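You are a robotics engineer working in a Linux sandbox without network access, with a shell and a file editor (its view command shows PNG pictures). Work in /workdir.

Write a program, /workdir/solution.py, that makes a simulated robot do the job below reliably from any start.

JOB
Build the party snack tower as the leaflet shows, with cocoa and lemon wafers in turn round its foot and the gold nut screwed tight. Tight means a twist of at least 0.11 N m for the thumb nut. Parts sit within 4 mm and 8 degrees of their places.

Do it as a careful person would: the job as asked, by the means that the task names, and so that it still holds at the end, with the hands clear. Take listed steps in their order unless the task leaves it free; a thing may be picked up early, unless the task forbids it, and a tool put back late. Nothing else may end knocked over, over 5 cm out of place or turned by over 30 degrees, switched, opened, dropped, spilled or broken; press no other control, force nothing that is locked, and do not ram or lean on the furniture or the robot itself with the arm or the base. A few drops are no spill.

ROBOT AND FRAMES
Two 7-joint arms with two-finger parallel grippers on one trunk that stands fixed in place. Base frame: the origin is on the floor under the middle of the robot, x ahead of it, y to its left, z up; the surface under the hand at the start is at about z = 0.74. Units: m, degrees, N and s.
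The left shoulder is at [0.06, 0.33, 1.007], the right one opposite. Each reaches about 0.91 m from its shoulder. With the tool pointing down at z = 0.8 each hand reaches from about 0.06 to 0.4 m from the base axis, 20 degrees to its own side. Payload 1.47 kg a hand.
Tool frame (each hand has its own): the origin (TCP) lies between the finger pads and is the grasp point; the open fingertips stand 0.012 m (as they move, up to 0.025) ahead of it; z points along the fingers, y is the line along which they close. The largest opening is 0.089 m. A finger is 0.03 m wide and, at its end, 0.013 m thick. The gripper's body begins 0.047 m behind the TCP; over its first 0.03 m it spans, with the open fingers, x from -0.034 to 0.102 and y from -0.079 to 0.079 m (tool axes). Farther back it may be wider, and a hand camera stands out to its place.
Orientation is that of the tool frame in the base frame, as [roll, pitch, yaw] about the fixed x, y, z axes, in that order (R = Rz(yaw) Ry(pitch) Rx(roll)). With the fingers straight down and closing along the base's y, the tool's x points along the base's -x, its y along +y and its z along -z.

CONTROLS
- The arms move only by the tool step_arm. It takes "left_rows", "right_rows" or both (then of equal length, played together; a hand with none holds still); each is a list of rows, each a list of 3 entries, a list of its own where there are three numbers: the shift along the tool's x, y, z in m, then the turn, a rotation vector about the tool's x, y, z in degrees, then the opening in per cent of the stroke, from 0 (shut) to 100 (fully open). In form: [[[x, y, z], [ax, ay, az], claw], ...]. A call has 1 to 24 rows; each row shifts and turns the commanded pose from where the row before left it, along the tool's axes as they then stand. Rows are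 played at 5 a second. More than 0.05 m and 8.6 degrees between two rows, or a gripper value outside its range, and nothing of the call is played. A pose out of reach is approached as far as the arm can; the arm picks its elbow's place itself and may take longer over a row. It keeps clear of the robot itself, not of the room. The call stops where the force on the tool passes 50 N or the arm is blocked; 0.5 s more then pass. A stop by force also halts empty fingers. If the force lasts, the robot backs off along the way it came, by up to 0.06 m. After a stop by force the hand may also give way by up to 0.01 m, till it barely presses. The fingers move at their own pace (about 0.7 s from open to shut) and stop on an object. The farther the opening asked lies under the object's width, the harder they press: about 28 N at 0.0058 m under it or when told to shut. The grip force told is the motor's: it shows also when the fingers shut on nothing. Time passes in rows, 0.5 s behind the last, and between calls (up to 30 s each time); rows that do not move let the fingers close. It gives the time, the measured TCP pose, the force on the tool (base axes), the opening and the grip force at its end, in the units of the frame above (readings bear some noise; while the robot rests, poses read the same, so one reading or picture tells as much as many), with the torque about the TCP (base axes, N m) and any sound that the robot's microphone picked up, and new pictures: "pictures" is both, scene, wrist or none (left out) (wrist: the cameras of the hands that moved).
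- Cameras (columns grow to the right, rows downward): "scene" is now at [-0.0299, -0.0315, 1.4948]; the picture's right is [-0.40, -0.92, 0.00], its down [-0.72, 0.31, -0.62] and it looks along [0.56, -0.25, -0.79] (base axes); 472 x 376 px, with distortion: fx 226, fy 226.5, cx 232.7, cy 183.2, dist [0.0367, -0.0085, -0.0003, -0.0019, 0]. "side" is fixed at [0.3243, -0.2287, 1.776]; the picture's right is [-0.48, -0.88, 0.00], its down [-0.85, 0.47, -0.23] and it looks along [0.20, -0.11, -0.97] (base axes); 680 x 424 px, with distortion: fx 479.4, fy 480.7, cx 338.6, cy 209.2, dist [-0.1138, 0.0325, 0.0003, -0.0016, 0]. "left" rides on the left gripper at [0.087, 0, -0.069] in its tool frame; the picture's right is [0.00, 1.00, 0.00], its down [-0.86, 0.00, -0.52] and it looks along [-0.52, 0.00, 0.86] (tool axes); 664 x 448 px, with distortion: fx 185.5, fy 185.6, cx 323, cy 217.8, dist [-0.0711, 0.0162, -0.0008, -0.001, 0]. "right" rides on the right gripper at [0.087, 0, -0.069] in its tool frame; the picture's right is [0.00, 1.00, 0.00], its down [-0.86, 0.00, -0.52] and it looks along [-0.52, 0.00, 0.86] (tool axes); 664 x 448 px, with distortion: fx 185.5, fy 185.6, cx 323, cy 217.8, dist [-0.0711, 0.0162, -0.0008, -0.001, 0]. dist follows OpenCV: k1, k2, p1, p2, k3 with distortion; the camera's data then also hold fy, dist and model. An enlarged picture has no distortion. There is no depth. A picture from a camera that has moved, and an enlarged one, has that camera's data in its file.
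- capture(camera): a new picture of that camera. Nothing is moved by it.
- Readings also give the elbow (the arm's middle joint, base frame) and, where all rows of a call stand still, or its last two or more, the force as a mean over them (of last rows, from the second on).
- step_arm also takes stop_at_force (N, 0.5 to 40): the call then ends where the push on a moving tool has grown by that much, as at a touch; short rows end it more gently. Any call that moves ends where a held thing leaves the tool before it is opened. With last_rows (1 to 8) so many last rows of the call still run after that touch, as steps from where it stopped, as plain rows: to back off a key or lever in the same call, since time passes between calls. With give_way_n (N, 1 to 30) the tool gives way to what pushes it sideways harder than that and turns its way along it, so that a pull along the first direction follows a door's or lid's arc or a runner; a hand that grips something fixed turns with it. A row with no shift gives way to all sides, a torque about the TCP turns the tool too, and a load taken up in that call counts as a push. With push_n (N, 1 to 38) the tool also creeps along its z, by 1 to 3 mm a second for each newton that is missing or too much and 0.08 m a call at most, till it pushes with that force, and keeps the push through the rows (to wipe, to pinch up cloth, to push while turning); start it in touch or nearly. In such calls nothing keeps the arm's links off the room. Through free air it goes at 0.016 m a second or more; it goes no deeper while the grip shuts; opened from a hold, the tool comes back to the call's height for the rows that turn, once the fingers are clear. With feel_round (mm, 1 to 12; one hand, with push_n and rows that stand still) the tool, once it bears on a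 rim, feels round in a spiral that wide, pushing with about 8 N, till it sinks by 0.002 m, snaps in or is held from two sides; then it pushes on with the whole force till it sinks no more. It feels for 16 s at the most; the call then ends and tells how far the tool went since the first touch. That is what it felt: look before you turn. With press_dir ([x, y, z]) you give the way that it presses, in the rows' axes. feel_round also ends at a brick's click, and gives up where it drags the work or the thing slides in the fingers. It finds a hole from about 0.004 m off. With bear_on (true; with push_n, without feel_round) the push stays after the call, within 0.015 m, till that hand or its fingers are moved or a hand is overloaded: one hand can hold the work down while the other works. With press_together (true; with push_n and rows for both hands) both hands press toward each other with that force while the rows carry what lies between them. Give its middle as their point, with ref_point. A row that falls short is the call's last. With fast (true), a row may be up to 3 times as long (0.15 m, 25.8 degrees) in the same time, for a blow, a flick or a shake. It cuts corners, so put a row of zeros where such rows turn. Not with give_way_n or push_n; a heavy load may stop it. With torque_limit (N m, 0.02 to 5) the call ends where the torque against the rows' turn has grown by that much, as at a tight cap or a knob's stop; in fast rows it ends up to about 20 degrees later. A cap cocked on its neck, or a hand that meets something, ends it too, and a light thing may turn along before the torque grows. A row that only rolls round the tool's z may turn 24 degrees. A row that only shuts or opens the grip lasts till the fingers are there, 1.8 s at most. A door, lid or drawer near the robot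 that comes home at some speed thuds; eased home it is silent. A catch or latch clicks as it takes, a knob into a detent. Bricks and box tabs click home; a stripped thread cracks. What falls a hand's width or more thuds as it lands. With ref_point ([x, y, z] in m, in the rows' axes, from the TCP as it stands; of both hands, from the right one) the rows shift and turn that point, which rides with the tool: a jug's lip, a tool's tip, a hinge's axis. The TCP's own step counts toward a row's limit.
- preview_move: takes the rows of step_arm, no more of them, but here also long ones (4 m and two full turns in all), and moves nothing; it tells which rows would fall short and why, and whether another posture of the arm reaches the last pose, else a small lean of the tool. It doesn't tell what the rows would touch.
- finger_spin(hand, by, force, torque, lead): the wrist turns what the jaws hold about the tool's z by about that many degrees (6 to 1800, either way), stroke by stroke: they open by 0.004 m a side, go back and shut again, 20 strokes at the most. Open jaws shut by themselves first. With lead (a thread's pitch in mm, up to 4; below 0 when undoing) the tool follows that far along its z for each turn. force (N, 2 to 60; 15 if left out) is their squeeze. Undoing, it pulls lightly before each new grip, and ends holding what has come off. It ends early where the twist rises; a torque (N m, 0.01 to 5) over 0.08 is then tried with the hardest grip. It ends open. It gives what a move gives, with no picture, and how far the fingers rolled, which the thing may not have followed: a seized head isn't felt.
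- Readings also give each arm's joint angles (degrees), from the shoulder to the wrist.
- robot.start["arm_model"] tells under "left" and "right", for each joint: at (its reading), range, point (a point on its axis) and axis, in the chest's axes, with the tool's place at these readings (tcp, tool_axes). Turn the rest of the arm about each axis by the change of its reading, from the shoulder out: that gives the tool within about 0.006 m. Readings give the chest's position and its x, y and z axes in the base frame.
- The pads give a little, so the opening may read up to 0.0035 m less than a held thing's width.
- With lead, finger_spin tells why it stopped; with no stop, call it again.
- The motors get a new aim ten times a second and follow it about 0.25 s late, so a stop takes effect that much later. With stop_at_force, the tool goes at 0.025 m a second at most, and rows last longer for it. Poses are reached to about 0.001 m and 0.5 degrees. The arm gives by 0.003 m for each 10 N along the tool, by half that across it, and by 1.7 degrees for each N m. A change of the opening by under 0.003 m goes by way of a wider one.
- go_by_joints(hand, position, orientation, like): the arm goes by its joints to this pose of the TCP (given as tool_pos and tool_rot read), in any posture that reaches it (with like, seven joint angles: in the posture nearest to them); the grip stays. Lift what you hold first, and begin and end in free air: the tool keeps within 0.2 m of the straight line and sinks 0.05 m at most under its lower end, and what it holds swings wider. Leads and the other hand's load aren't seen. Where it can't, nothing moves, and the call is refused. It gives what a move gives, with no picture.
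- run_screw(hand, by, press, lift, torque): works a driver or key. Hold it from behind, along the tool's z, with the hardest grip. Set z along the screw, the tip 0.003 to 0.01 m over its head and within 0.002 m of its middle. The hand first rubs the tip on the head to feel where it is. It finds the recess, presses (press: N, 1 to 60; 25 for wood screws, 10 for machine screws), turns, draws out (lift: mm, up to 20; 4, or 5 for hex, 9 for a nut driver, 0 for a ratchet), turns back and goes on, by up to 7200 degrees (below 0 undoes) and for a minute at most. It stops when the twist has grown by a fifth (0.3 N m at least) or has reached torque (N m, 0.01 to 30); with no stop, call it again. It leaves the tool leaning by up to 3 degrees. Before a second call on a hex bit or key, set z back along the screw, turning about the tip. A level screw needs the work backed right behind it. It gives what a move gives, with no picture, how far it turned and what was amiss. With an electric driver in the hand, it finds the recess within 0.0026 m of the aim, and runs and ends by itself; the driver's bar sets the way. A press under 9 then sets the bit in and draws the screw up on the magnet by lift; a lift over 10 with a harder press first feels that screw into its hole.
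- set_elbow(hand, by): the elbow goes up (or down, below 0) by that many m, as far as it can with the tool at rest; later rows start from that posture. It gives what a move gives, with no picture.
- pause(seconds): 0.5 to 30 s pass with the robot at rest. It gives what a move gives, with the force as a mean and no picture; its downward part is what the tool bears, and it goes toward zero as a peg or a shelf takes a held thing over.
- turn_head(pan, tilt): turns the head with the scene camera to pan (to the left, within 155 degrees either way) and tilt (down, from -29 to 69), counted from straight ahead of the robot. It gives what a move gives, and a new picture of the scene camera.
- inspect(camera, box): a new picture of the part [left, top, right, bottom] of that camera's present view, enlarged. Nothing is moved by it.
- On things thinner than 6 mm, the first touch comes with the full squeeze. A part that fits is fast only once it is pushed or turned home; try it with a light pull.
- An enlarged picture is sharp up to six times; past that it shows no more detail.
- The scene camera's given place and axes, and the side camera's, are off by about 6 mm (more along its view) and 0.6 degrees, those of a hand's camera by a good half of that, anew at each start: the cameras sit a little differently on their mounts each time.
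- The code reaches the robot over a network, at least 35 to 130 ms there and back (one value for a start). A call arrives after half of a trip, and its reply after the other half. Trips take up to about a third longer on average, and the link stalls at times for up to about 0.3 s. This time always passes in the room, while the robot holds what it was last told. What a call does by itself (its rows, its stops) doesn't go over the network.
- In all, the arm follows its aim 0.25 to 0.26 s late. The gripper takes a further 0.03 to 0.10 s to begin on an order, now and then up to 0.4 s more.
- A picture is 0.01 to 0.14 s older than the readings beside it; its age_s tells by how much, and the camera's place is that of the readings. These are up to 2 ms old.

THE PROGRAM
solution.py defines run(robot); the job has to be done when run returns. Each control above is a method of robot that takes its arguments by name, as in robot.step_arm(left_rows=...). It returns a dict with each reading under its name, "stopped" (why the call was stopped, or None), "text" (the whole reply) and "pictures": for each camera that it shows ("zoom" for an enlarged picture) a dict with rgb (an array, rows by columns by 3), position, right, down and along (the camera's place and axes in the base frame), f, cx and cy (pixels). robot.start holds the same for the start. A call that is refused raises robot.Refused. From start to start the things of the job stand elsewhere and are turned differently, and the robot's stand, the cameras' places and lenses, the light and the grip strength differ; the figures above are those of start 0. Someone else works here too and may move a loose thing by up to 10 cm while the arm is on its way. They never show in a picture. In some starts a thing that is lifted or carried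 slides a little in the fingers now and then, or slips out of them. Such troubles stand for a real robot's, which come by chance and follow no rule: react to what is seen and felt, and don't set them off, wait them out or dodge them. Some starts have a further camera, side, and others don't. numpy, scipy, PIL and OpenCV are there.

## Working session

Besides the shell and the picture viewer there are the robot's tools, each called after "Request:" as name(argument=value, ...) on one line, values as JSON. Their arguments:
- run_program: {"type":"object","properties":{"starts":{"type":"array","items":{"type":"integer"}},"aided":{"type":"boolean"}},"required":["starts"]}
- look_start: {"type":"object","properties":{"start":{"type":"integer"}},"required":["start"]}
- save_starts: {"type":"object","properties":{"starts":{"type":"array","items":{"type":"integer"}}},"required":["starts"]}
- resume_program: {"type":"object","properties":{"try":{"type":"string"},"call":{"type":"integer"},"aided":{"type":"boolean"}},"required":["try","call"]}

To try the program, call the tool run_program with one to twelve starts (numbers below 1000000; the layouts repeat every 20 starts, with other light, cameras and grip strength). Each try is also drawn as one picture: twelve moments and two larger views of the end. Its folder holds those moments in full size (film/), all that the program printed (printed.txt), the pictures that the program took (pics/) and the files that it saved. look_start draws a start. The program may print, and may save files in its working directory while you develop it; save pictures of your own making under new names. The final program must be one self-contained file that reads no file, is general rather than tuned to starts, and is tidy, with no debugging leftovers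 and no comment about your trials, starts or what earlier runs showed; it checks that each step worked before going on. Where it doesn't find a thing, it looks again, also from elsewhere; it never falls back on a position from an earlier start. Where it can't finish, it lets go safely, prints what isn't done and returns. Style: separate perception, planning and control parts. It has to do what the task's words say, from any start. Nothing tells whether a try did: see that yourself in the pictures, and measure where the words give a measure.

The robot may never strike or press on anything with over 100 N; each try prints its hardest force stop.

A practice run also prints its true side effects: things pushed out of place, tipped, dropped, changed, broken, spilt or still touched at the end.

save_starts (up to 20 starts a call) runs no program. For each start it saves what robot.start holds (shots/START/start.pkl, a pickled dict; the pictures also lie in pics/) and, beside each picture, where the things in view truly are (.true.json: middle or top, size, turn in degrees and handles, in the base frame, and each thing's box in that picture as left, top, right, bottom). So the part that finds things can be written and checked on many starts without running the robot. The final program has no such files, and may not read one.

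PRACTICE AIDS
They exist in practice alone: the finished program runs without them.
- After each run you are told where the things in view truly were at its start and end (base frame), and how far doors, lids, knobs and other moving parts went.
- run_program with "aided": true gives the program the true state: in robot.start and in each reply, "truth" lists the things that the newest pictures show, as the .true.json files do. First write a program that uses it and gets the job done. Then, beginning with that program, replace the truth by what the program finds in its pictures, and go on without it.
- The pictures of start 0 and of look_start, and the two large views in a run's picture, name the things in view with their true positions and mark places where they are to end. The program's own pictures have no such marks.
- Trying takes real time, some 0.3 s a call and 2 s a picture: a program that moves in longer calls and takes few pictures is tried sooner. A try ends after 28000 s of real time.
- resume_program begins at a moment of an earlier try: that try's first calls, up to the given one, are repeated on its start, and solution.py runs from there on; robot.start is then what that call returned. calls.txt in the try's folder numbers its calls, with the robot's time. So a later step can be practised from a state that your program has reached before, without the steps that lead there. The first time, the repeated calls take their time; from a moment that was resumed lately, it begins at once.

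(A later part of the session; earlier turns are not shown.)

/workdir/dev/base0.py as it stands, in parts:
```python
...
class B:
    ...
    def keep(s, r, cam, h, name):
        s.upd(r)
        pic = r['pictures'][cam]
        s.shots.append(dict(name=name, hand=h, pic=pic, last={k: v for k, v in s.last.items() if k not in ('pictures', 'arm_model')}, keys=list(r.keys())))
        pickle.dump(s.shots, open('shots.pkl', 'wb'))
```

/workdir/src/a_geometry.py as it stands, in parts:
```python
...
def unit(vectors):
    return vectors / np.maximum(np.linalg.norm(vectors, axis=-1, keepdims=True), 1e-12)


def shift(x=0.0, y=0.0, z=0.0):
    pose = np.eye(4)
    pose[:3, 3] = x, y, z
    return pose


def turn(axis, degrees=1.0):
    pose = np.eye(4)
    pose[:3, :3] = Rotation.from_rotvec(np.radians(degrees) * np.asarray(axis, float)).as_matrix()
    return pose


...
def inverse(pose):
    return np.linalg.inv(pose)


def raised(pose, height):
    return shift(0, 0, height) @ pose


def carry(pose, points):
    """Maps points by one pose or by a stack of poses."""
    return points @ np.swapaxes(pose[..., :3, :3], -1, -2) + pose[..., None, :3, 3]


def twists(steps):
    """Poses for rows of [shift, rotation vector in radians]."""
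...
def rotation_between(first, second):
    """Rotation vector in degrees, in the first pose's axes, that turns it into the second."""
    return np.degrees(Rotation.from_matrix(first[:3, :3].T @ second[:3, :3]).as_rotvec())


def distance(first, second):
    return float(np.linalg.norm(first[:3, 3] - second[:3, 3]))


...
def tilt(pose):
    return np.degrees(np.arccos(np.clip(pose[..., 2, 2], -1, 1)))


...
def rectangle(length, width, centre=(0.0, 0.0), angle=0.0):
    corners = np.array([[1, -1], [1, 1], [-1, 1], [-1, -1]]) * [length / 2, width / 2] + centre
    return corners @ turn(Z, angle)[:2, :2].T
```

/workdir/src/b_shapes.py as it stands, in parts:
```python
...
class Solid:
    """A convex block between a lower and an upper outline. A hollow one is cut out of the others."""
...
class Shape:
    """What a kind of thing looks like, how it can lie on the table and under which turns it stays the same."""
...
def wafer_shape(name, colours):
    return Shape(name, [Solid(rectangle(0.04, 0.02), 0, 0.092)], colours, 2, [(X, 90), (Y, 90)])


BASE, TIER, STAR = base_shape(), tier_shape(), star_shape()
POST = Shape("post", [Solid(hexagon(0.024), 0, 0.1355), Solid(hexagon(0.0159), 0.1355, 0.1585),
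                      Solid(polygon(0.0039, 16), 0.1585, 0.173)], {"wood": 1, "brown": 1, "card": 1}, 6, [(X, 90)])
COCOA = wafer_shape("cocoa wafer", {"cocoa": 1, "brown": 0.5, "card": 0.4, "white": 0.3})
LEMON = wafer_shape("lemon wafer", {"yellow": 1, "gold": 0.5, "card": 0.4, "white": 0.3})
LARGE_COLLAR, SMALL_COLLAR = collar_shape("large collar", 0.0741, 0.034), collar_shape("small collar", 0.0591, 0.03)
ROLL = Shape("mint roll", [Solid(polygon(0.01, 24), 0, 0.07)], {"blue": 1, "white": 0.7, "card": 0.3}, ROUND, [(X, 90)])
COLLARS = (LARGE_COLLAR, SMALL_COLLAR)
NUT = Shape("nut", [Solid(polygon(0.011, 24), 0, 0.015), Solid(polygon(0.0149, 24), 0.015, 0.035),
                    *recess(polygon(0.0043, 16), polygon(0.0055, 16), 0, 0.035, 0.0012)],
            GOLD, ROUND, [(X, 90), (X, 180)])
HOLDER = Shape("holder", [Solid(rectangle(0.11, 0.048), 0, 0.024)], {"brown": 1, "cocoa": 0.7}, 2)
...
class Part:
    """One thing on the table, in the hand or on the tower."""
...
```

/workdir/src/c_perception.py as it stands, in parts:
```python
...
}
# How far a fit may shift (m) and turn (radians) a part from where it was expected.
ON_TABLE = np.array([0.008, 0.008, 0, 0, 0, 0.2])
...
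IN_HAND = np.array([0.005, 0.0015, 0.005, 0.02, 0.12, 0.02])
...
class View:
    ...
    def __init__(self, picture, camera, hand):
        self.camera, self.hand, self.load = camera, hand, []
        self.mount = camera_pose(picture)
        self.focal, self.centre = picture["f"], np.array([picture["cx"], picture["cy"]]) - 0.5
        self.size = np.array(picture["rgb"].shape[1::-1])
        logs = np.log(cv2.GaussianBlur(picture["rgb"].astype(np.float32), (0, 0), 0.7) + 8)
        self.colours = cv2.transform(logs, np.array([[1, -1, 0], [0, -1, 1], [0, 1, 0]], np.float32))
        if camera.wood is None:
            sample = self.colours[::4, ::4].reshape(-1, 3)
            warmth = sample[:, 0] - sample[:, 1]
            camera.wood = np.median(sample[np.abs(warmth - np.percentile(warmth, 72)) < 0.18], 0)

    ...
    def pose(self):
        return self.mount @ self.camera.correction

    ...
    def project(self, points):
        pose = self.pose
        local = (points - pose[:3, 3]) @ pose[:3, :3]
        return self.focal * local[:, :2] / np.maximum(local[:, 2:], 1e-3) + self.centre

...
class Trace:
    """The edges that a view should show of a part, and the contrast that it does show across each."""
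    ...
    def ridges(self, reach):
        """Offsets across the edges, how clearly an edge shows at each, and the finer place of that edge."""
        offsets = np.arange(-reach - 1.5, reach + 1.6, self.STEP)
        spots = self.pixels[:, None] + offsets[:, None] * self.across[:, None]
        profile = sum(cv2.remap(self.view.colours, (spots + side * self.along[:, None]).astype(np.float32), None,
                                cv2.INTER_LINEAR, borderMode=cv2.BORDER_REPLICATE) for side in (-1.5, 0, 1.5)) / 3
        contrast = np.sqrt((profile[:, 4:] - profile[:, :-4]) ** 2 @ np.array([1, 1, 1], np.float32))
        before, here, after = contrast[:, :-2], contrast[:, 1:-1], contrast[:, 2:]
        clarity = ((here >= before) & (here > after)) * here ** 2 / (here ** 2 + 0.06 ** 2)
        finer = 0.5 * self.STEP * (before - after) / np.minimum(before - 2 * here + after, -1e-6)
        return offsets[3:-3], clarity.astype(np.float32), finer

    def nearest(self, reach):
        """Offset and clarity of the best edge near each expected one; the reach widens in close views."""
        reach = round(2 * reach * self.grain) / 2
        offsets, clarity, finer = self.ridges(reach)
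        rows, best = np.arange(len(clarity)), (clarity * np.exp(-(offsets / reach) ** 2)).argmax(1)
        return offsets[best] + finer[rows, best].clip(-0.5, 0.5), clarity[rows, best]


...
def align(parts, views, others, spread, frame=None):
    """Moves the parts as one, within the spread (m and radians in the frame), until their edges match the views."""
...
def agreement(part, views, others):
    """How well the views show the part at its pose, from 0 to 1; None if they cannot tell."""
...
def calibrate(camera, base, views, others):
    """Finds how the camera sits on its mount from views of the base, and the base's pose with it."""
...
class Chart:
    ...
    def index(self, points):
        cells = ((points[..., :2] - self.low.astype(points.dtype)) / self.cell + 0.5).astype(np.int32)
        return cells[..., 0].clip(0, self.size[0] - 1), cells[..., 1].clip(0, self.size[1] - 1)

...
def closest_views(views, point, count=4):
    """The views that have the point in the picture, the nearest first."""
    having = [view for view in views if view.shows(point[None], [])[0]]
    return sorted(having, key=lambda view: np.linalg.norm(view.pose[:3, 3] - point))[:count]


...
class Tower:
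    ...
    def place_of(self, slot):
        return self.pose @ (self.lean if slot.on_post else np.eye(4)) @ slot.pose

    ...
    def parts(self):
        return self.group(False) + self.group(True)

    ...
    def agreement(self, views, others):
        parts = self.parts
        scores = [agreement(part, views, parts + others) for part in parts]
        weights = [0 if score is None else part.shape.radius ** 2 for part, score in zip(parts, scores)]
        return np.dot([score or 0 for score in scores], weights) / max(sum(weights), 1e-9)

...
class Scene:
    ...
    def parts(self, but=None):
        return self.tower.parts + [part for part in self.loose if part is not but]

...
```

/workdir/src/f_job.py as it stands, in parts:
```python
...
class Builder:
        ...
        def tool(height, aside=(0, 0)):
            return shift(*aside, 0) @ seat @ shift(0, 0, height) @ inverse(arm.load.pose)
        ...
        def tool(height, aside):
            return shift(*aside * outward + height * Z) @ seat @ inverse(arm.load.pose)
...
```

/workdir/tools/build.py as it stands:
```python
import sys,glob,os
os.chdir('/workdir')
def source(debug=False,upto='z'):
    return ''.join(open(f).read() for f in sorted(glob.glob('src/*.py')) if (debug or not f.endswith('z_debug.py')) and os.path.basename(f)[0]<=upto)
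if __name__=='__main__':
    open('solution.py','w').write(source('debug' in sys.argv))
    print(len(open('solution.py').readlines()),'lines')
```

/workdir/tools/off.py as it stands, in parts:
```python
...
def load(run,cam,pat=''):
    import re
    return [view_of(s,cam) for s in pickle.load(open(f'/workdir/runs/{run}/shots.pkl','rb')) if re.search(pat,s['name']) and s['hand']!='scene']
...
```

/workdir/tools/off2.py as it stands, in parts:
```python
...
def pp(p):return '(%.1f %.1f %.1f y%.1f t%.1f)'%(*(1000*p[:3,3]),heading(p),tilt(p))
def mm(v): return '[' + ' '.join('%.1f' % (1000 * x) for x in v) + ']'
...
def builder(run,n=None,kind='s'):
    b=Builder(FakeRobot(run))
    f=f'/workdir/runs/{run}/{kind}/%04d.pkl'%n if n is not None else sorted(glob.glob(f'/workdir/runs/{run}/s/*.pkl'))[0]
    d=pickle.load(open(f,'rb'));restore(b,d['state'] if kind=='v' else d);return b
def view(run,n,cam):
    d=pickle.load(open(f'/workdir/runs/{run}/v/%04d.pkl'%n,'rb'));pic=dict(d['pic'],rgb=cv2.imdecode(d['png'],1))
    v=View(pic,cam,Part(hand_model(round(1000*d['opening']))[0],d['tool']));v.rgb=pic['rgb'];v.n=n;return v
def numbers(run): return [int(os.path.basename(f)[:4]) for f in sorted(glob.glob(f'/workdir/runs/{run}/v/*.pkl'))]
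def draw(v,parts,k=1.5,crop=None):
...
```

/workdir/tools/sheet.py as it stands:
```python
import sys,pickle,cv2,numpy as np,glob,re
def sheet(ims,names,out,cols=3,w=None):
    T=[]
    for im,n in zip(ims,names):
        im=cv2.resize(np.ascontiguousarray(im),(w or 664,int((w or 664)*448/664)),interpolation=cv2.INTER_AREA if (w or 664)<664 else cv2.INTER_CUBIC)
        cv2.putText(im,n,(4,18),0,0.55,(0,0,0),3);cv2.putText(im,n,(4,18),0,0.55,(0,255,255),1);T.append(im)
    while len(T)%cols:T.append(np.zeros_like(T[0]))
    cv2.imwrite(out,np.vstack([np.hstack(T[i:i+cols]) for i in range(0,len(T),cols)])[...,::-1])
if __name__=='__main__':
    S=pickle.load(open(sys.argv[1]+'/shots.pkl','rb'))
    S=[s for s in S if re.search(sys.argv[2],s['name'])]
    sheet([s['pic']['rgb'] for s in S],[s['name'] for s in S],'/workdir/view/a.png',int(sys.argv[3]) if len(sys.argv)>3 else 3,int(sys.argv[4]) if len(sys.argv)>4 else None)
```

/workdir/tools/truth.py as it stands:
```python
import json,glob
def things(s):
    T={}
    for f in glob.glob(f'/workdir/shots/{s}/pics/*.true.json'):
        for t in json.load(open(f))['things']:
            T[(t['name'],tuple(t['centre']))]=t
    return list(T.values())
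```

View /workdir/view/a.png

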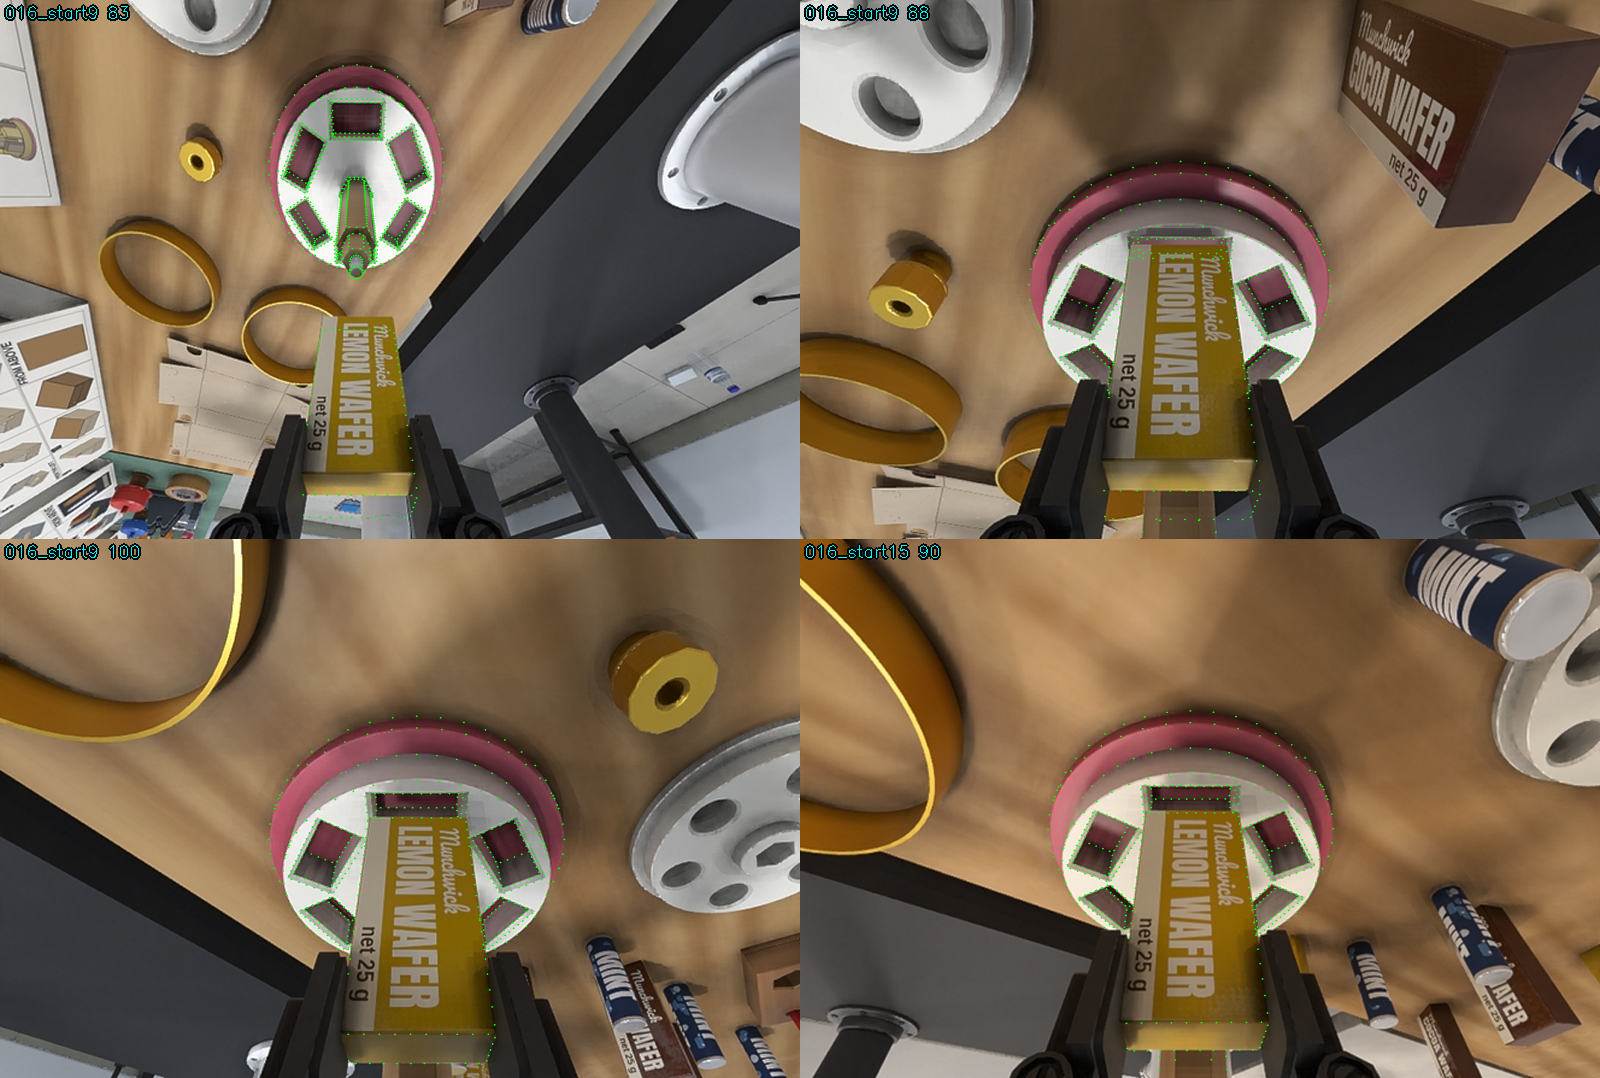

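```bash
cd /workdir/tools && export OMP_NUM_THREADS=1; cat > t8.py <<'EOF'
from off2 import *
run='016_start15';N=numbers(run)
import re
log=open(f'/workdir/runs/{run}/log.txt').read()
b=builder(run,N[-1],'v');cam=b.arm.camera
V=[]
for n in N[15:]:
    bb=builder(run,n,'v');v=view(run,n,cam);v.bb=bb
    if bb.arm.load: v.load=[Part(bb.arm.load.shape,v.hand.pose@bb.arm.load.pose)]
    V.append(v)
slots=b.steps[1];tw=b.scene.tower
for dims in [(40,20,92),(39.5,19.5,92),(39,19,92),(39.5,19.5,91.5),(39,19,91),(38.5,18.5,91)]:
    out=[]
    for k,sl in enumerate(slots):
        sh=Shape('w',[Solid(rectangle(dims[0]/1e3,dims[1]/1e3),0,dims[2]/1e3)],sl.shape.colours,2)
        vs=[v for v in V if v.bb.steps[1][k] in v.bb.scene.tower.filled]
        vs=closest_views(vs,tw.place_of(sl)[:3,3]+[0,0,.08],12)
        if len(vs)<5: continue
        p=Part(sh,tw.place_of(sl));oth=[q for q in tw.parts if distance(q.pose,p.pose)>.01 and q.shape in (BASE,POST)]
        for _ in range(2):align([p],vs,oth,np.array([.002,.002,.002,.02,.02,.03]))
        e=inverse(tw.place_of(sl))@p.pose
        out.append('%d%s'%(100*agreement(p,vs,oth),mm(carry(e,np.array([[0,0,dims[2]/1e3]]))[0])))
    print(dims,*out)
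EOF
python3 t8.py
```

```text
(40, 20, 92) 65[-0.8 -0.3 90.4] 64[-0.5 -1.2 90.7] 63[-0.7 -0.4 90.8] 65[-0.5 0.5 90.6] 61[1.2 -0.8 90.9]
(39.5, 19.5, 92) 65[-0.7 0.1 91.4] 65[-0.3 -0.9 91.4] 67[-0.8 -0.3 91.0] 67[-0.6 0.7 91.4] 69[1.1 -0.3 91.8]
(39, 19, 92) 61[-0.1 -0.4 91.7] 64[-0.1 -0.7 92.3] 64[-0.8 -0.2 91.5] 66[-0.7 0.8 91.6] 65[1.1 -0.0 92.6]
(39.5, 19.5, 91.5) 65[-0.7 0.1 91.4] 65[-0.3 -0.9 91.4] 67[-0.8 -0.3 91.0] 67[-0.6 0.7 91.3] 69[1.1 -0.3 91.8]
(39, 19, 91) 62[-0.5 -0.6 91.0] 64[-0.1 -0.7 92.4] 63[-0.8 -0.1 91.6] 66[-0.6 0.8 91.6] 65[1.1 -0.1 92.5]
(38.5, 18.5, 91) 57[-0.0 0.1 92.6] 59[-0.0 -0.3 93.3] 57[-0.7 0.0 92.3] 61[-0.9 0.6 92.0] 58[1.2 0.3 93.4]
```

```bash
cd /workdir && sed -i 's/Solid(rectangle(0.04, 0.02), 0, 0.092)/Solid(rectangle(0.0393, 0.0193), 0, 0.0918)/' src/b_shapes.py && cd tools && export OMP_NUM_THREADS=1; cat > t9.py <<'EOF'
from off2 import *
for run in sys.argv[1:]:
  last=None
  for n in numbers(run):
    b=builder(run,n,'v');L=b.arm.load
    if L is None: last=None;continue
    if last is None: last=L.pose.copy()
    v=view(run,n,b.arm.camera);tool=v.hand.pose;frame=tool@shift(0,0,.015);fits=[]
    for drop in (0,.004,.008,.013):
        for sw in (0,10,-10):
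            p=Part(L.shape,raised(frame@turn(Y,sw)@inverse(frame)@tool@last,-drop));align([p],[v],[],IN_HAND,frame)
            q=inverse(tool)@p.pose;foot=np.zeros((1,3))
            fits.append((agreement(p,[v],[]) or 0,(carry(q,foot)-carry(last,foot))[0],rotation_between(inverse(last),inverse(q))))
    fits.sort(key=lambda f:-f[0]);keep=[]
    for f in fits:
        if all(np.linalg.norm(f[1]-k[1])>.001 for k in keep):keep.append(f)
    print(n,L.shape.name[:5],'t%.0f'%(180-tilt(tool)),*['%d%s%.1f'%(100*f[0],mm(f[1]),f[2][1]) for f in keep[:3]])
EOF
python3 t9.py 016_start15 016_start9 016_start6
```

```text
57 post t0 62[-0.3 1.1 1.3]-0.2 58[0.1 1.1 -1.3]0.6 55[1.4 1.0 -4.2]-1.2
61 post t1 58[-1.1 1.1 3.1]-0.2 57[-1.9 1.1 0.6]0.6 56[1.1 1.1 -3.2]-1.5
85 lemon t15 73[4.1 -1.3 0.9]-1.7 71[6.6 -0.6 -0.5]-2.4 68[2.3 -1.4 2.1]-1.4
90 lemon t17 88[3.0 -1.4 0.3]-0.2 65[3.2 -1.3 8.6]2.5 62[-1.0 -0.4 9.2]5.9
125 lemon t15 75[2.4 0.2 0.8]0.4 63[3.7 0.2 9.3]1.8 60[1.5 0.3 2.4]2.7
131 lemon t14 79[2.2 0.3 -0.1]1.0 72[-1.0 0.9 0.9]3.5 71[6.4 0.3 9.6]-0.8
161 lemon t30 75[-0.2 0.2 1.9]-0.4 49[-9.0 0.7 -2.5]5.5 44[2.4 -0.3 4.1]-3.1
165 lemon t30 72[-0.3 -0.4 1.8]-0.4 54[3.6 0.6 4.1]-3.8 52[-5.4 -0.0 8.4]0.5
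190 cocoa t0 79[2.0 0.5 1.6]0.4 74[-0.4 0.4 1.1]2.6 60[-4.9 -0.9 2.9]4.0
194 cocoa t2 63[3.2 0.5 1.3]-0.4 61[4.1 0.6 1.7]-1.4 60[-0.8 0.4 1.5]2.2
216 cocoa t0 78[-2.2 -0.8 1.0]2.4 76[0.8 -0.5 2.0]-0.5 61[-9.6 1.5 3.5]5.3
221 cocoa t2 61[-1.2 0.2 6.1]2.0 60[2.8 0.5 6.9]-1.4 55[-8.9 -1.8 9.5]4.6
262 cocoa t0 78[0.3 -0.7 0.7]2.2 77[3.1 -0.4 1.8]-0.7 69[2.6 -0.5 3.2]-0.5
267 cocoa t2 62[3.7 -0.6 1.1]-0.3 60[1.8 -0.6 0.9]1.2 59[0.9 -1.1 0.5]1.8
57 post t0 70[-2.0 0.4 1.6]0.1 65[-1.3 0.4 -0.6]-0.2 61[4.5 -0.1 2.2]-2.8
61 post t0 61[-2.0 0.6 2.0]0.1 61[-0.7 0.5 -1.1]-0.7 61[-2.3 0.6 4.5]-0.3
83 lemon t15 69[3.5 -0.0 6.4]-0.6 59[-0.3 -0.3 14.9]5.7 55[-1.6 -0.2 7.4]4.1
88 lemon t14 78[3.8 -0.1 6.0]0.1 67[7.7 -0.1 4.8]-3.8 66[8.8 -0.3 14.2]-2.5
94 lemon t15 76[4.6 -0.7 5.8]-0.6 61[4.2 -0.3 7.3]-2.0 58[-0.0 -1.9 8.9]0.1
100 lemon t16 68[5.1 -0.4 5.7]-0.8 60[9.6 -0.6 13.5]-2.7 58[4.4 -0.4 -1.1]-1.9
61 post t15 59[-0.1 0.6 1.2]-0.5 58[-0.0 0.6 0.1]-0.2 53[3.7 0.6 0.2]-2.0
84 post t0 62[0.1 1.3 0.8]-0.2 55[2.9 1.3 1.7]-1.7 52[-0.4 1.3 1.7]1.2
88 post t1 61[0.1 1.0 1.6]-0.6 53[-0.8 1.1 4.0]0.4 52[4.5 0.7 2.4]-2.7
110 lemon t15 76[1.4 0.1 0.9]0.5 62[-1.9 0.3 1.4]3.6 60[3.6 0.1 11.2]0.8
115 lemon t12 79[0.9 0.3 1.2]1.1 71[5.8 -0.5 0.0]-2.9 70[4.5 -0.5 0.1]-1.8
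```

```bash
cd /workdir/tools && export OMP_NUM_THREADS=1; cat > t10.py <<'EOF'
from off2 import *
import re
for run in sys.argv[1:]:
  log=open(f'/workdir/runs/{run}/log.txt').read().split('\n');N=numbers(run);last=None;seen=[]
  for i,l in enumerate(log):
    m=re.match(r'  look #(\d+)',l)
    if m: n=int(m[1]);seen.append(n)
    if l.startswith('PICK'): seen=[]
    m=re.match(r'INSERT (.*) True calls (\d+) \[(.*)\]',l)
    if m:
        r=np.array(m[3].split(),float)/1e3
        b0=builder(run,seen[1],'v');nom=b0.arm.load.pose
        b=builder(run,n,'v');L=b.arm.load;v=view(run,n,b.arm.camera)
        # old estimate as logged
        est=nom.copy();mv=np.zeros(3);rot=np.zeros(3)
        k=i
        while not log[k].startswith('PICK'):
            q=re.match(r'   load \d+ moved \[(.*)\] \[(.*)\]',log[k])
            if q: mv+=np.array(q[1].split(),float)/1e3;rot+=np.array(q[2].split(),float)
            k-=1
        arm=nom[:3,:3]@(-L.shape.middle)
        foot=mv+np.cross(np.radians(-rot),arm)
        tool=v.hand.pose;p=Part(L.shape,tool@nom);align([p],[v],[],np.array([.004,.0015,0,0,0,0]),tool@shift(0,0,.015))
        h0=(inverse(tool)@p.pose-nom)[:3,3]
        print(m[1][:5],'calls',m[2],'old',mm(foot),'true~',mm(foot-nom[:3,:3]@r),'H0 %d'%(100*agreement(p,[v],[])),mm(h0),'check',[x for x in log[k:i] if 'check' in x][0][-60:])
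EOF
python3 t10.py 016_start15 016_start9 016_start6
```

```text
post calls 6 old [1.2 1.2 -3.2] true~ [1.5 1.3 -0.3] H0 50 [-0.1 0.7 0.0] check  min:57(1.7) min:63(0.8) hol:70(0.4) sta:77(0.4) pos:71(0.7)
lemon calls 18 old [2.1 -1.3 1.6] true~ [3.8 -0.0 -0.4] H0 75 [3.2 -0.9 0.0] check  coc:58(4.8) coc:--(0.0) min:65(1.1) min:83(2.0) min:56(2.7)
lemon calls 12 old [1.3 0.2 1.5] true~ [3.5 -0.2 1.2] H0 75 [3.1 0.4 0.0] check  coc:76(2.3) min:67(1.8) min:58(1.3) hol:65(1.0) sta:66(1.2)
lemon calls 9 old [-2.1 -0.5 3.5] true~ [-0.4 -0.4 2.0] H0 67 [1.0 -0.5 0.0] check  lem:64(1.1) coc:54(3.0) min:78(0.9) min:58(1.5) min:54(0.2)
cocoa calls 6 old [2.5 0.4 3.0] true~ [2.2 1.0 1.8] H0 41 [-2.5 -1.1 0.0] check  min:63(2.0) min:61(2.1) min:68(1.2) hol:37(0.0) sta:87(0.5)
cocoa calls 12 old [-1.5 0.1 8.0] true~ [0.1 0.7 5.6] H0 32 [1.1 0.1 -0.0] check  min:73(2.8) min:74(2.6) min:55(2.7) hol:49(0.4) sta:64(0.5)
cocoa calls 30 old [0.6 -1.0 2.6] true~ [2.6 -0.9 0.7] H0 53 [3.9 -0.3 -0.0] check    check min:61(1.1) min:53(1.1) coc:62(3.1)
post calls 4 old [-1.4 0.6 1.2] true~ [-1.0 0.7 0.4] H0 50 [-2.0 0.1 -0.0] check  min:61(2.0) min:65(1.8) hol:56(0.1) sta:--(0.0) pos:69(0.4)
lemon calls 18 old [4.3 -0.4 7.0] true~ [5.6 0.8 4.7] H0 46 [3.7 -0.4 0.0] check  lem:53(4.8) lem:62(4.6) lem:55(4.1) coc:--(0.0) min:75(1.6)
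post calls 4 old [0.1 1.3 1.7] true~ [0.6 2.1 0.0] H0 53 [0.5 0.5 0.0] check    check lem:59(1.1) min:64(0.6) pos:59(0.8)
lemon calls 18 old [0.1 0.2 2.6] true~ [2.4 1.1 -0.2] H0 62 [2.4 0.1 0.0] check  coc:--(0.0) min:55(1.8) min:--(0.0) min:--(0.0) min:58(2.9)
```

```bash
cd /workdir/tools && export OMP_NUM_THREADS=1; cat > t11.py <<'EOF'
from off2 import *
import re
TRUE={'six-sided post':POST,'cocoa wafer':COCOA,'lemon wafer':LEMON,'upper tier':TIER,'mint roll':ROLL,'large gold collar':LARGE_COLLAR}
run=sys.argv[1];T=things(int(run.split('start')[1])%20)
log=open(f'/workdir/runs/{run}/log.txt').read().split('\n');ims=[]
for i,l in enumerate(log):
    if l.startswith('PICK'):
        n=[int(x.split('#')[1].split()[0]) for x in log[i:] if 'look #' in x][0]
        b=builder(run,n,'v');v=view(run,n,b.arm.camera);eye=v.pose[:3,3];out=[];ps=[]
        for t in T:
            sh=TRUE.get(t['name'])
            if sh not in (ROLL,COCOA,LEMON):continue
            if not any(np.linalg.norm(p.middle-t['centre'])<.01 for p in b.scene.loose):continue
            p=Part(sh,shift(*t['centre'][:2],b.scene.table)@turn(Z,t['yaw']))
            if np.linalg.norm((p.middle-eye)[:2])>.17:continue
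            oth=[q for q in b.scene.parts() if np.linalg.norm(q.middle-p.middle)>.01]
            m0=p.middle;ps.append(Part(sh,p.pose))
            for _ in range(2):align([p],[v],oth,np.array([.004,.004,.004,0,0,.03]))
            a=agreement(p,[v],oth)
            if a is None:continue
            u=unit((m0-eye)*[1,1,0]);d=p.middle-m0
            out.append('%s:%d d%.0f r%.1f t%.1f z%.1f|'%(sh.name[:3],100*a,1000*np.linalg.norm((m0-eye)[:2]),1000*d@u,1000*d@np.cross(Z,u),1000*d[2]))
        print(n,'h%.0f'%(1000*(eye[2]-.74)),*out);ims.append(draw(v,ps,2))
sheet(ims[1:5],['']*4,'/workdir/view/a.png',2,800)
EOF
python3 t11.py 016_start15
```

```text
50 h292 coc:79 d129 r0.0 t0.5 z-2.2| coc:71 d91 r2.1 t-0.5 z-0.0| min:55 d153 r-1.8 t-0.8 z-0.4| min:62 d74 r-0.8 t-0.8 z-1.7| min:68 d112 r-0.8 t0.3 z-1.4|
77 h181 lem:68 d110 r2.0 t0.0 z-0.9| coc:78 d127 r1.8 t1.0 z-1.1| coc:76 d66 r0.2 t-1.0 z-0.7| min:57 d54 r-0.1 t1.4 z0.2| min:71 d163 r2.0 t1.5 z-0.7|
117 h183 lem:69 d109 r1.9 t0.7 z-1.6| min:66 d127 r-1.3 t-0.1 z1.0| min:60 d164 r0.1 t0.7 z-1.2|
153 h241 coc:88 d145 r0.4 t0.0 z-2.7| lem:83 d42 r-0.4 t0.7 z-0.4| min:59 d137 r1.3 t0.7 z-0.4| min:79 d59 r-1.7 t0.3 z-1.1|
183 h207 coc:77 d77 r1.1 t-0.7 z-1.2| min:63 d136 r-0.9 t-0.9 z-0.7| min:67 d133 r-0.8 t1.1 z-0.2|
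209 h206 coc:82 d75 r0.3 t-0.1 z-1.6| min:69 d139 r0.9 t-0.2 z0.7| min:80 d38 r-0.2 t0.6 z-1.2| min:70 d52 r1.1 t-0.2 z-3.8|
241 h206 coc:80 d77 r1.0 t0.2 z-1.2| min:54 d129 r1.4 t1.2 z1.3|
255 h206 coc:78 d76 r1.6 t1.4 z-1.4| min:50 d132 r-1.4 t1.2 z0.0|
```

View /workdir/view/a.png

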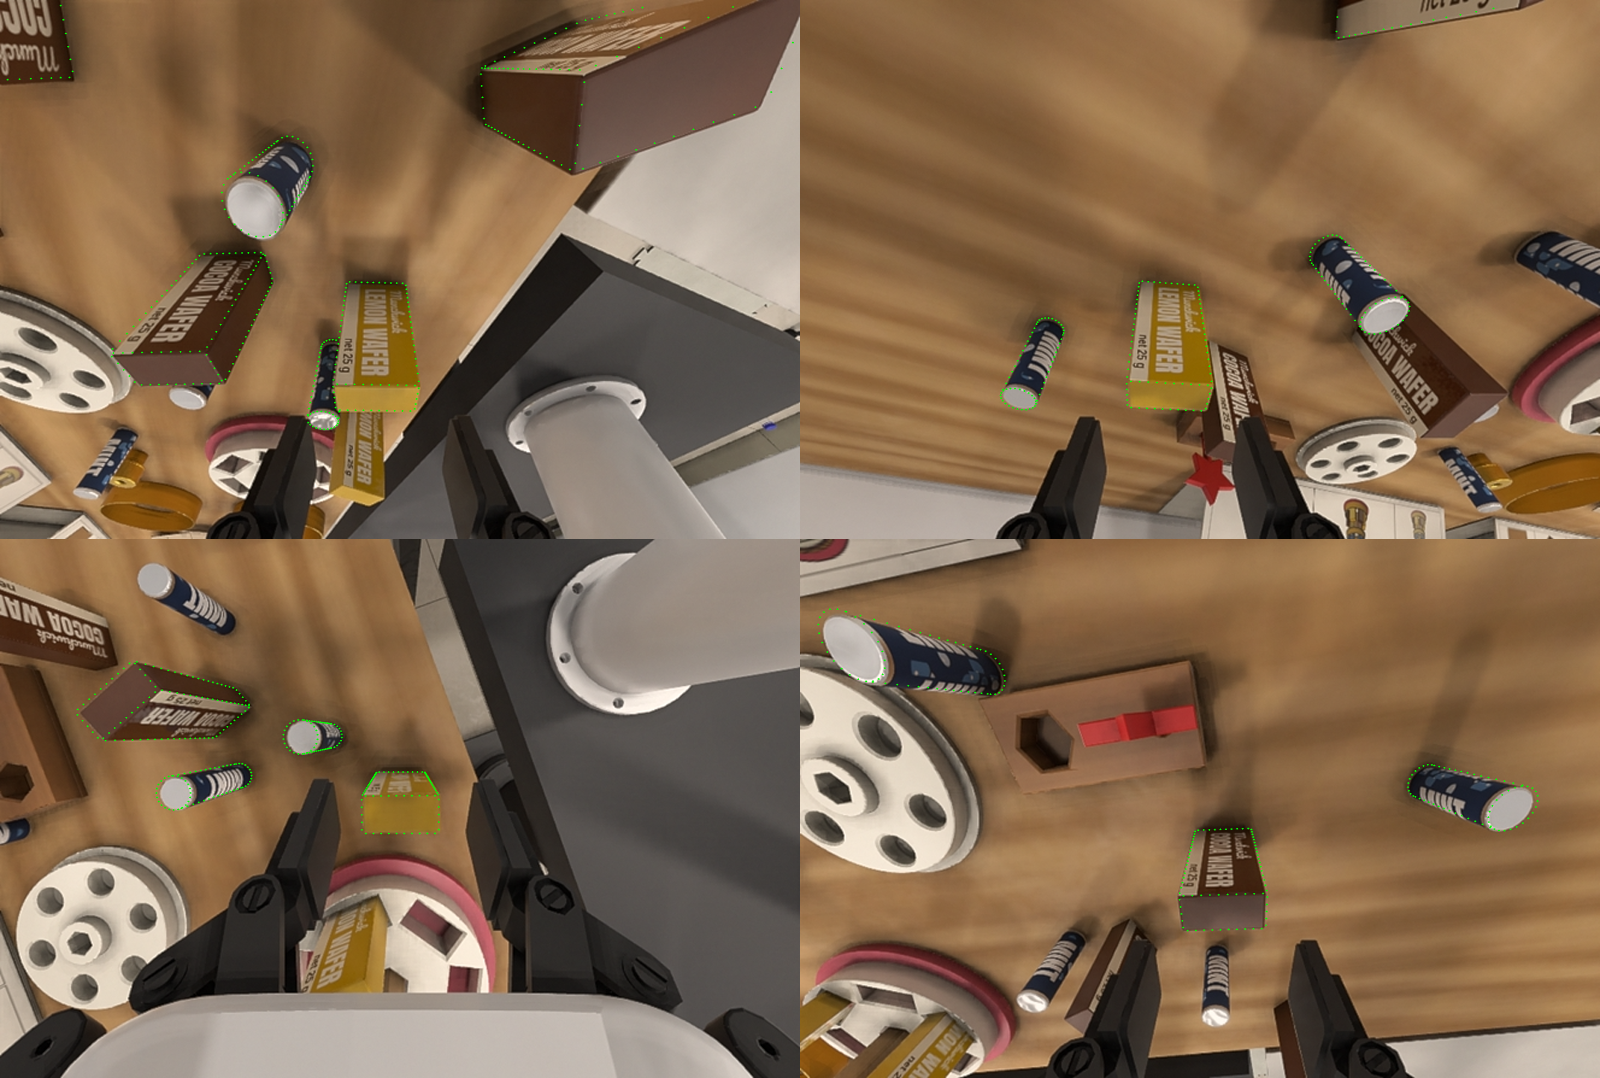

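```bash
cd /workdir && python3 - <<'EOF'
p='src/c_perception.py';s=open(p).read()
s=s.replace('''        logs = np.log(cv2.GaussianBlur(picture["rgb"].astype(np.float32), (0, 0), 0.7) + 8)
        self.colours = cv2.transform(logs, np.array([[1, -1, 0], [0, -1, 1], [0, 1, 0]], np.float32))
''','''        self.image = cv2.GaussianBlur(picture["rgb"].astype(np.float32), (0, 0), 0.7) + 8
        self.colours = cv2.transform(np.log(self.image), OPPONENTS)
''')
s=s.replace('''# How far a fit may shift''','''OPPONENTS = np.array([[1, -1, 0], [0, -1, 1], [0, 1, 0]], np.float32)
# How far a fit may shift''')
old=s[s.index("        profile = sum(cv2.remap("):s.index("        before, here, after = contrast")]
new='''        profile = sum(cv2.remap(self.view.image, (spots + side * self.along[:, None]).astype(np.float32), None,
                                cv2.INTER_LINEAR, borderMode=cv2.BORDER_REPLICATE) for side in (-1.5, 0, 1.5))
        steps = cv2.transform((profile[:, 4:] - profile[:, :-4]) / profile.mean(1, keepdims=True), OPPONENTS)
        contrast = np.sqrt(steps ** 2 @ np.ones(3, np.float32))
'''
s=s.replace(old,new)
open(p,'w').write(s)
EOF
cd tools; cat > t12.py <<'EOF'
from off2 import *
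for run in sys.argv[1:]:
    b=builder(run);N=numbers(run)[:15];cam=b.arm.camera;V=[view(run,n,cam) for n in N]
    close=V[1:4]+V[12:15];far=closest_views(V[:1]+V[4:12],b.scene.tower.pose[:3,3],5)
    base=Part(BASE,b.scene.tower.pose);old=mm(cam.correction[:3,3])
    for _ in range(2):calibrate(cam,base,close+far,b.scene.loose)
    t=[t['centre'] for t in things(int(run.split('start')[1])%20) if 'base' in t['name']][0]
    print(run,old,mm(cam.correction[:3,3]),np.round(rotation_between(np.eye(4),cam.correction),2),pp(base.pose),t,'%.2f'%agreement(base,close,b.scene.loose))
    pickle.dump((cam.correction,base.pose),open(f'/workdir/dev/{run}_cal.pkl','wb'))
EOF
python3 t12.py 016_start0 016_start6 016_start9 016_start15
```

```text
016_start0 [0.4 -0.3 3.0] [0.5 -0.3 3.0] [-0.35 -0.07 -0.26] (504.0 -238.2 739.8 y-27.5 t0.0) [0.504, -0.238, 0.757] 0.73
016_start6 [-1.7 1.0 1.8] [-1.7 1.0 1.8] [0.   0.03 0.06] (521.5 -244.9 739.4 y-26.0 t0.0) [0.521, -0.245, 0.757] 0.69
016_start9 [-1.0 -1.7 7.7] [-1.0 -1.8 7.7] [ 0.21  0.05 -0.01] (356.4 -132.2 738.8 y26.3 t0.0) [0.357, -0.133, 0.757] 0.71
016_start15 [-0.7 -0.3 3.9] [-0.6 -0.4 4.0] [ 0.14  0.04 -0.1 ] (328.5 -149.1 739.0 y4.0 t0.0) [0.329, -0.15, 0.757] 0.70
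```

```bash
cd /workdir/tools && export OMP_NUM_THREADS=1; cat > t13.py <<'EOF'
from off2 import *
# bundle adjustment over the base and the loose parts, with per-kind size offsets
run=sys.argv[1];N=numbers(run);b=builder(run);cam=b.arm.camera
log=open(f'/workdir/runs/{run}/log.txt').read()
V=[];parts=[Part(BASE,b.scene.tower.pose.copy())]+[p for p in b.scene.loose if p.shape in (COCOA,LEMON,ROLL,TIER,POST,NUT,STAR,HOLDER)+COLLARS]
kinds=[BASE,COCOA,LEMON,ROLL,TIER,POST,NUT,STAR,HOLDER,*COLLARS]
for n in N[:int(sys.argv[2])]:
    bb=builder(run,n,'v');v=view(run,n,cam);v.there=[p for p in parts if n<=N[14] or p.shape is BASE or any(q.shape is p.shape and np.linalg.norm(q.middle-p.middle)<.008 for q in bb.scene.loose)]
    if n>N[14]:
        v.load=bb.scene.tower.parts[1:]+([Part(bb.arm.load.shape,v.hand.pose@bb.arm.load.pose)] if bb.arm.load else [])
    V.append(v)
f0=[(v.focal,v.centre.copy()) for v in V]
x=np.zeros(10+3*len(parts)+2*len(kinds));P0=[p.pose.copy() for p in parts];C0=cam.correction.copy();zt=P0[0][2,3]
def apply(x):
    cam.correction=C0@twists(x[:6])[0]
    for v,(f,c) in zip(V,f0): v.focal=f*(1+x[7])
    for i,p in enumerate(parts):
        q=x[10+3*i:13+3*i];p.pose=shift(q[0],q[1],x[6])@P0[i]@turn(Z,np.degrees(q[2]))
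def grow(p,pts,x):
    k=10+3*len(parts)+2*kinds.index(p.shape);R=np.abs(p.shape.corners[:,0]).max()
    return pts*[1+x[k]/R,1+x[k]/R,1+x[k+1]/p.shape.height]
for it in range(3):
    M=[]
    for v in V:
        for p in v.there:
            if np.linalg.norm(p.middle-v.pose[:3,3])>.45: continue
            t=Trace(p,v,[q for q in v.there if q is not p])
            if len(t.points)<10: continue
            loc=carry(inverse(p.pose),t.points);t.pixels=v.project(carry(p.pose,grow(p,loc,x)));g,c=t.nearest(2)
            M.append((v,p,loc,t.across,t.pixels+g[:,None]*t.across,c/np.hypot(1,1.5*g/t.grain)/t.grain))
    def mis(x):
        apply(x);e=[((v.project(carry(p.pose,grow(p,loc,x)))-px)*ac).sum(1)*w for v,p,loc,ac,px,w in M]
        pri=x/0.01;pri[7]=x[7]/float(sys.argv[3]);pri[10+3*len(parts):12+3*len(parts)]*=float(sys.argv[4])
        return np.concatenate(e+[pri])
    r=least_squares(mis,x,x_scale=1e-3,max_nfev=4);x=r.x;apply(x)
print(run,'cam',mm(cam.correction[:3,3]),np.round(rotation_between(np.eye(4),cam.correction),2),'f%.4f'%x[7],pp(parts[0].pose),'rms %.3f'%np.std(r.fun))
print(' '.join(k.name[:4]+mm(x[10+3*len(parts)+2*i:][:2]) for i,k in enumerate(kinds)))
EOF
(python3 t13.py 016_start15 40 0.01 1; python3 t13.py 016_start15 40 0.000001 1 ) > /tmp/a 2>&1 & (python3 t13.py 016_start9 25 0.01 1; python3 t13.py 016_start6 25 0.01 1; python3 t13.py 016_start0 15 0.01 1 ) >/tmp/b 2>&1; wait; cat /tmp/a /tmp/b
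```

```text
016_start15 cam [-0.7 -0.4 3.1] [ 0.08  0.06 -0.09] f-0.0007 (328.5 -149.2 739.6 y3.9 t0.0) rms 0.342
base[0.2 0.0] coco[-0.0 -0.7] lemo[-0.0 -0.6] mint[-0.2 -1.4] uppe[0.2 -0.0] post[0.0 0.9] nut[-0.5 0.3] star[-0.1 -0.2] hold[-0.1 -0.9] larg[0.2 -0.1] smal[0.3 -0.3]
016_start15 cam [-0.7 -0.4 3.0] [ 0.08  0.06 -0.09] f-0.0000 (328.5 -149.2 739.5 y3.9 t0.0) rms 0.342
base[0.2 0.0] coco[-0.0 -0.7] lemo[-0.0 -0.6] mint[-0.2 -1.4] uppe[0.2 0.0] post[0.0 0.9] nut[-0.5 0.3] star[-0.1 -0.2] hold[-0.1 -0.9] larg[0.2 -0.1] smal[0.2 -0.3]
016_start9 cam [-1.0 -1.8 7.1] [ 0.15  0.04 -0.01] f-0.0012 (356.4 -132.2 738.7 y26.3 t0.0) rms 0.340
base[0.3 0.5] coco[-0.1 -0.6] lemo[-0.1 -0.6] mint[-0.3 -1.2] uppe[0.1 -0.4] post[-0.0 0.8] nut[-0.4 -0.1] star[-0.2 -0.6] hold[-0.1 -1.0] larg[0.2 -0.2] smal[0.2 -0.4]
016_start6 cam [-1.5 0.8 1.1] [-0.03  0.    0.07] f0.0008 (521.5 -244.8 739.8 y-26.1 t0.0) rms 0.335
base[0.3 -0.4] coco[-0.1 -0.6] lemo[-0.1 -0.8] mint[-0.3 -1.5] uppe[0.3 -0.0] post[-0.1 -0.3] nut[-0.6 0.6] star[-0.3 0.7] hold[-0.2 -0.7] larg[0.4 -0.2] smal[0.4 -0.2]
016_start0 cam [0.4 -0.6 2.5] [-0.4  -0.05 -0.22] f0.0002 (504.0 -238.2 739.6 y-27.5 t0.0) rms 0.317
base[0.2 0.0] coco[-0.0 -0.5] lemo[-0.1 -0.3] mint[-0.3 -1.6] uppe[-0.0 -0.0] post[0.0 0.8] nut[-0.5 0.4] star[-0.4 0.9] hold[-0.3 -0.7] larg[0.2 -0.2] smal[0.4 -0.1]
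```

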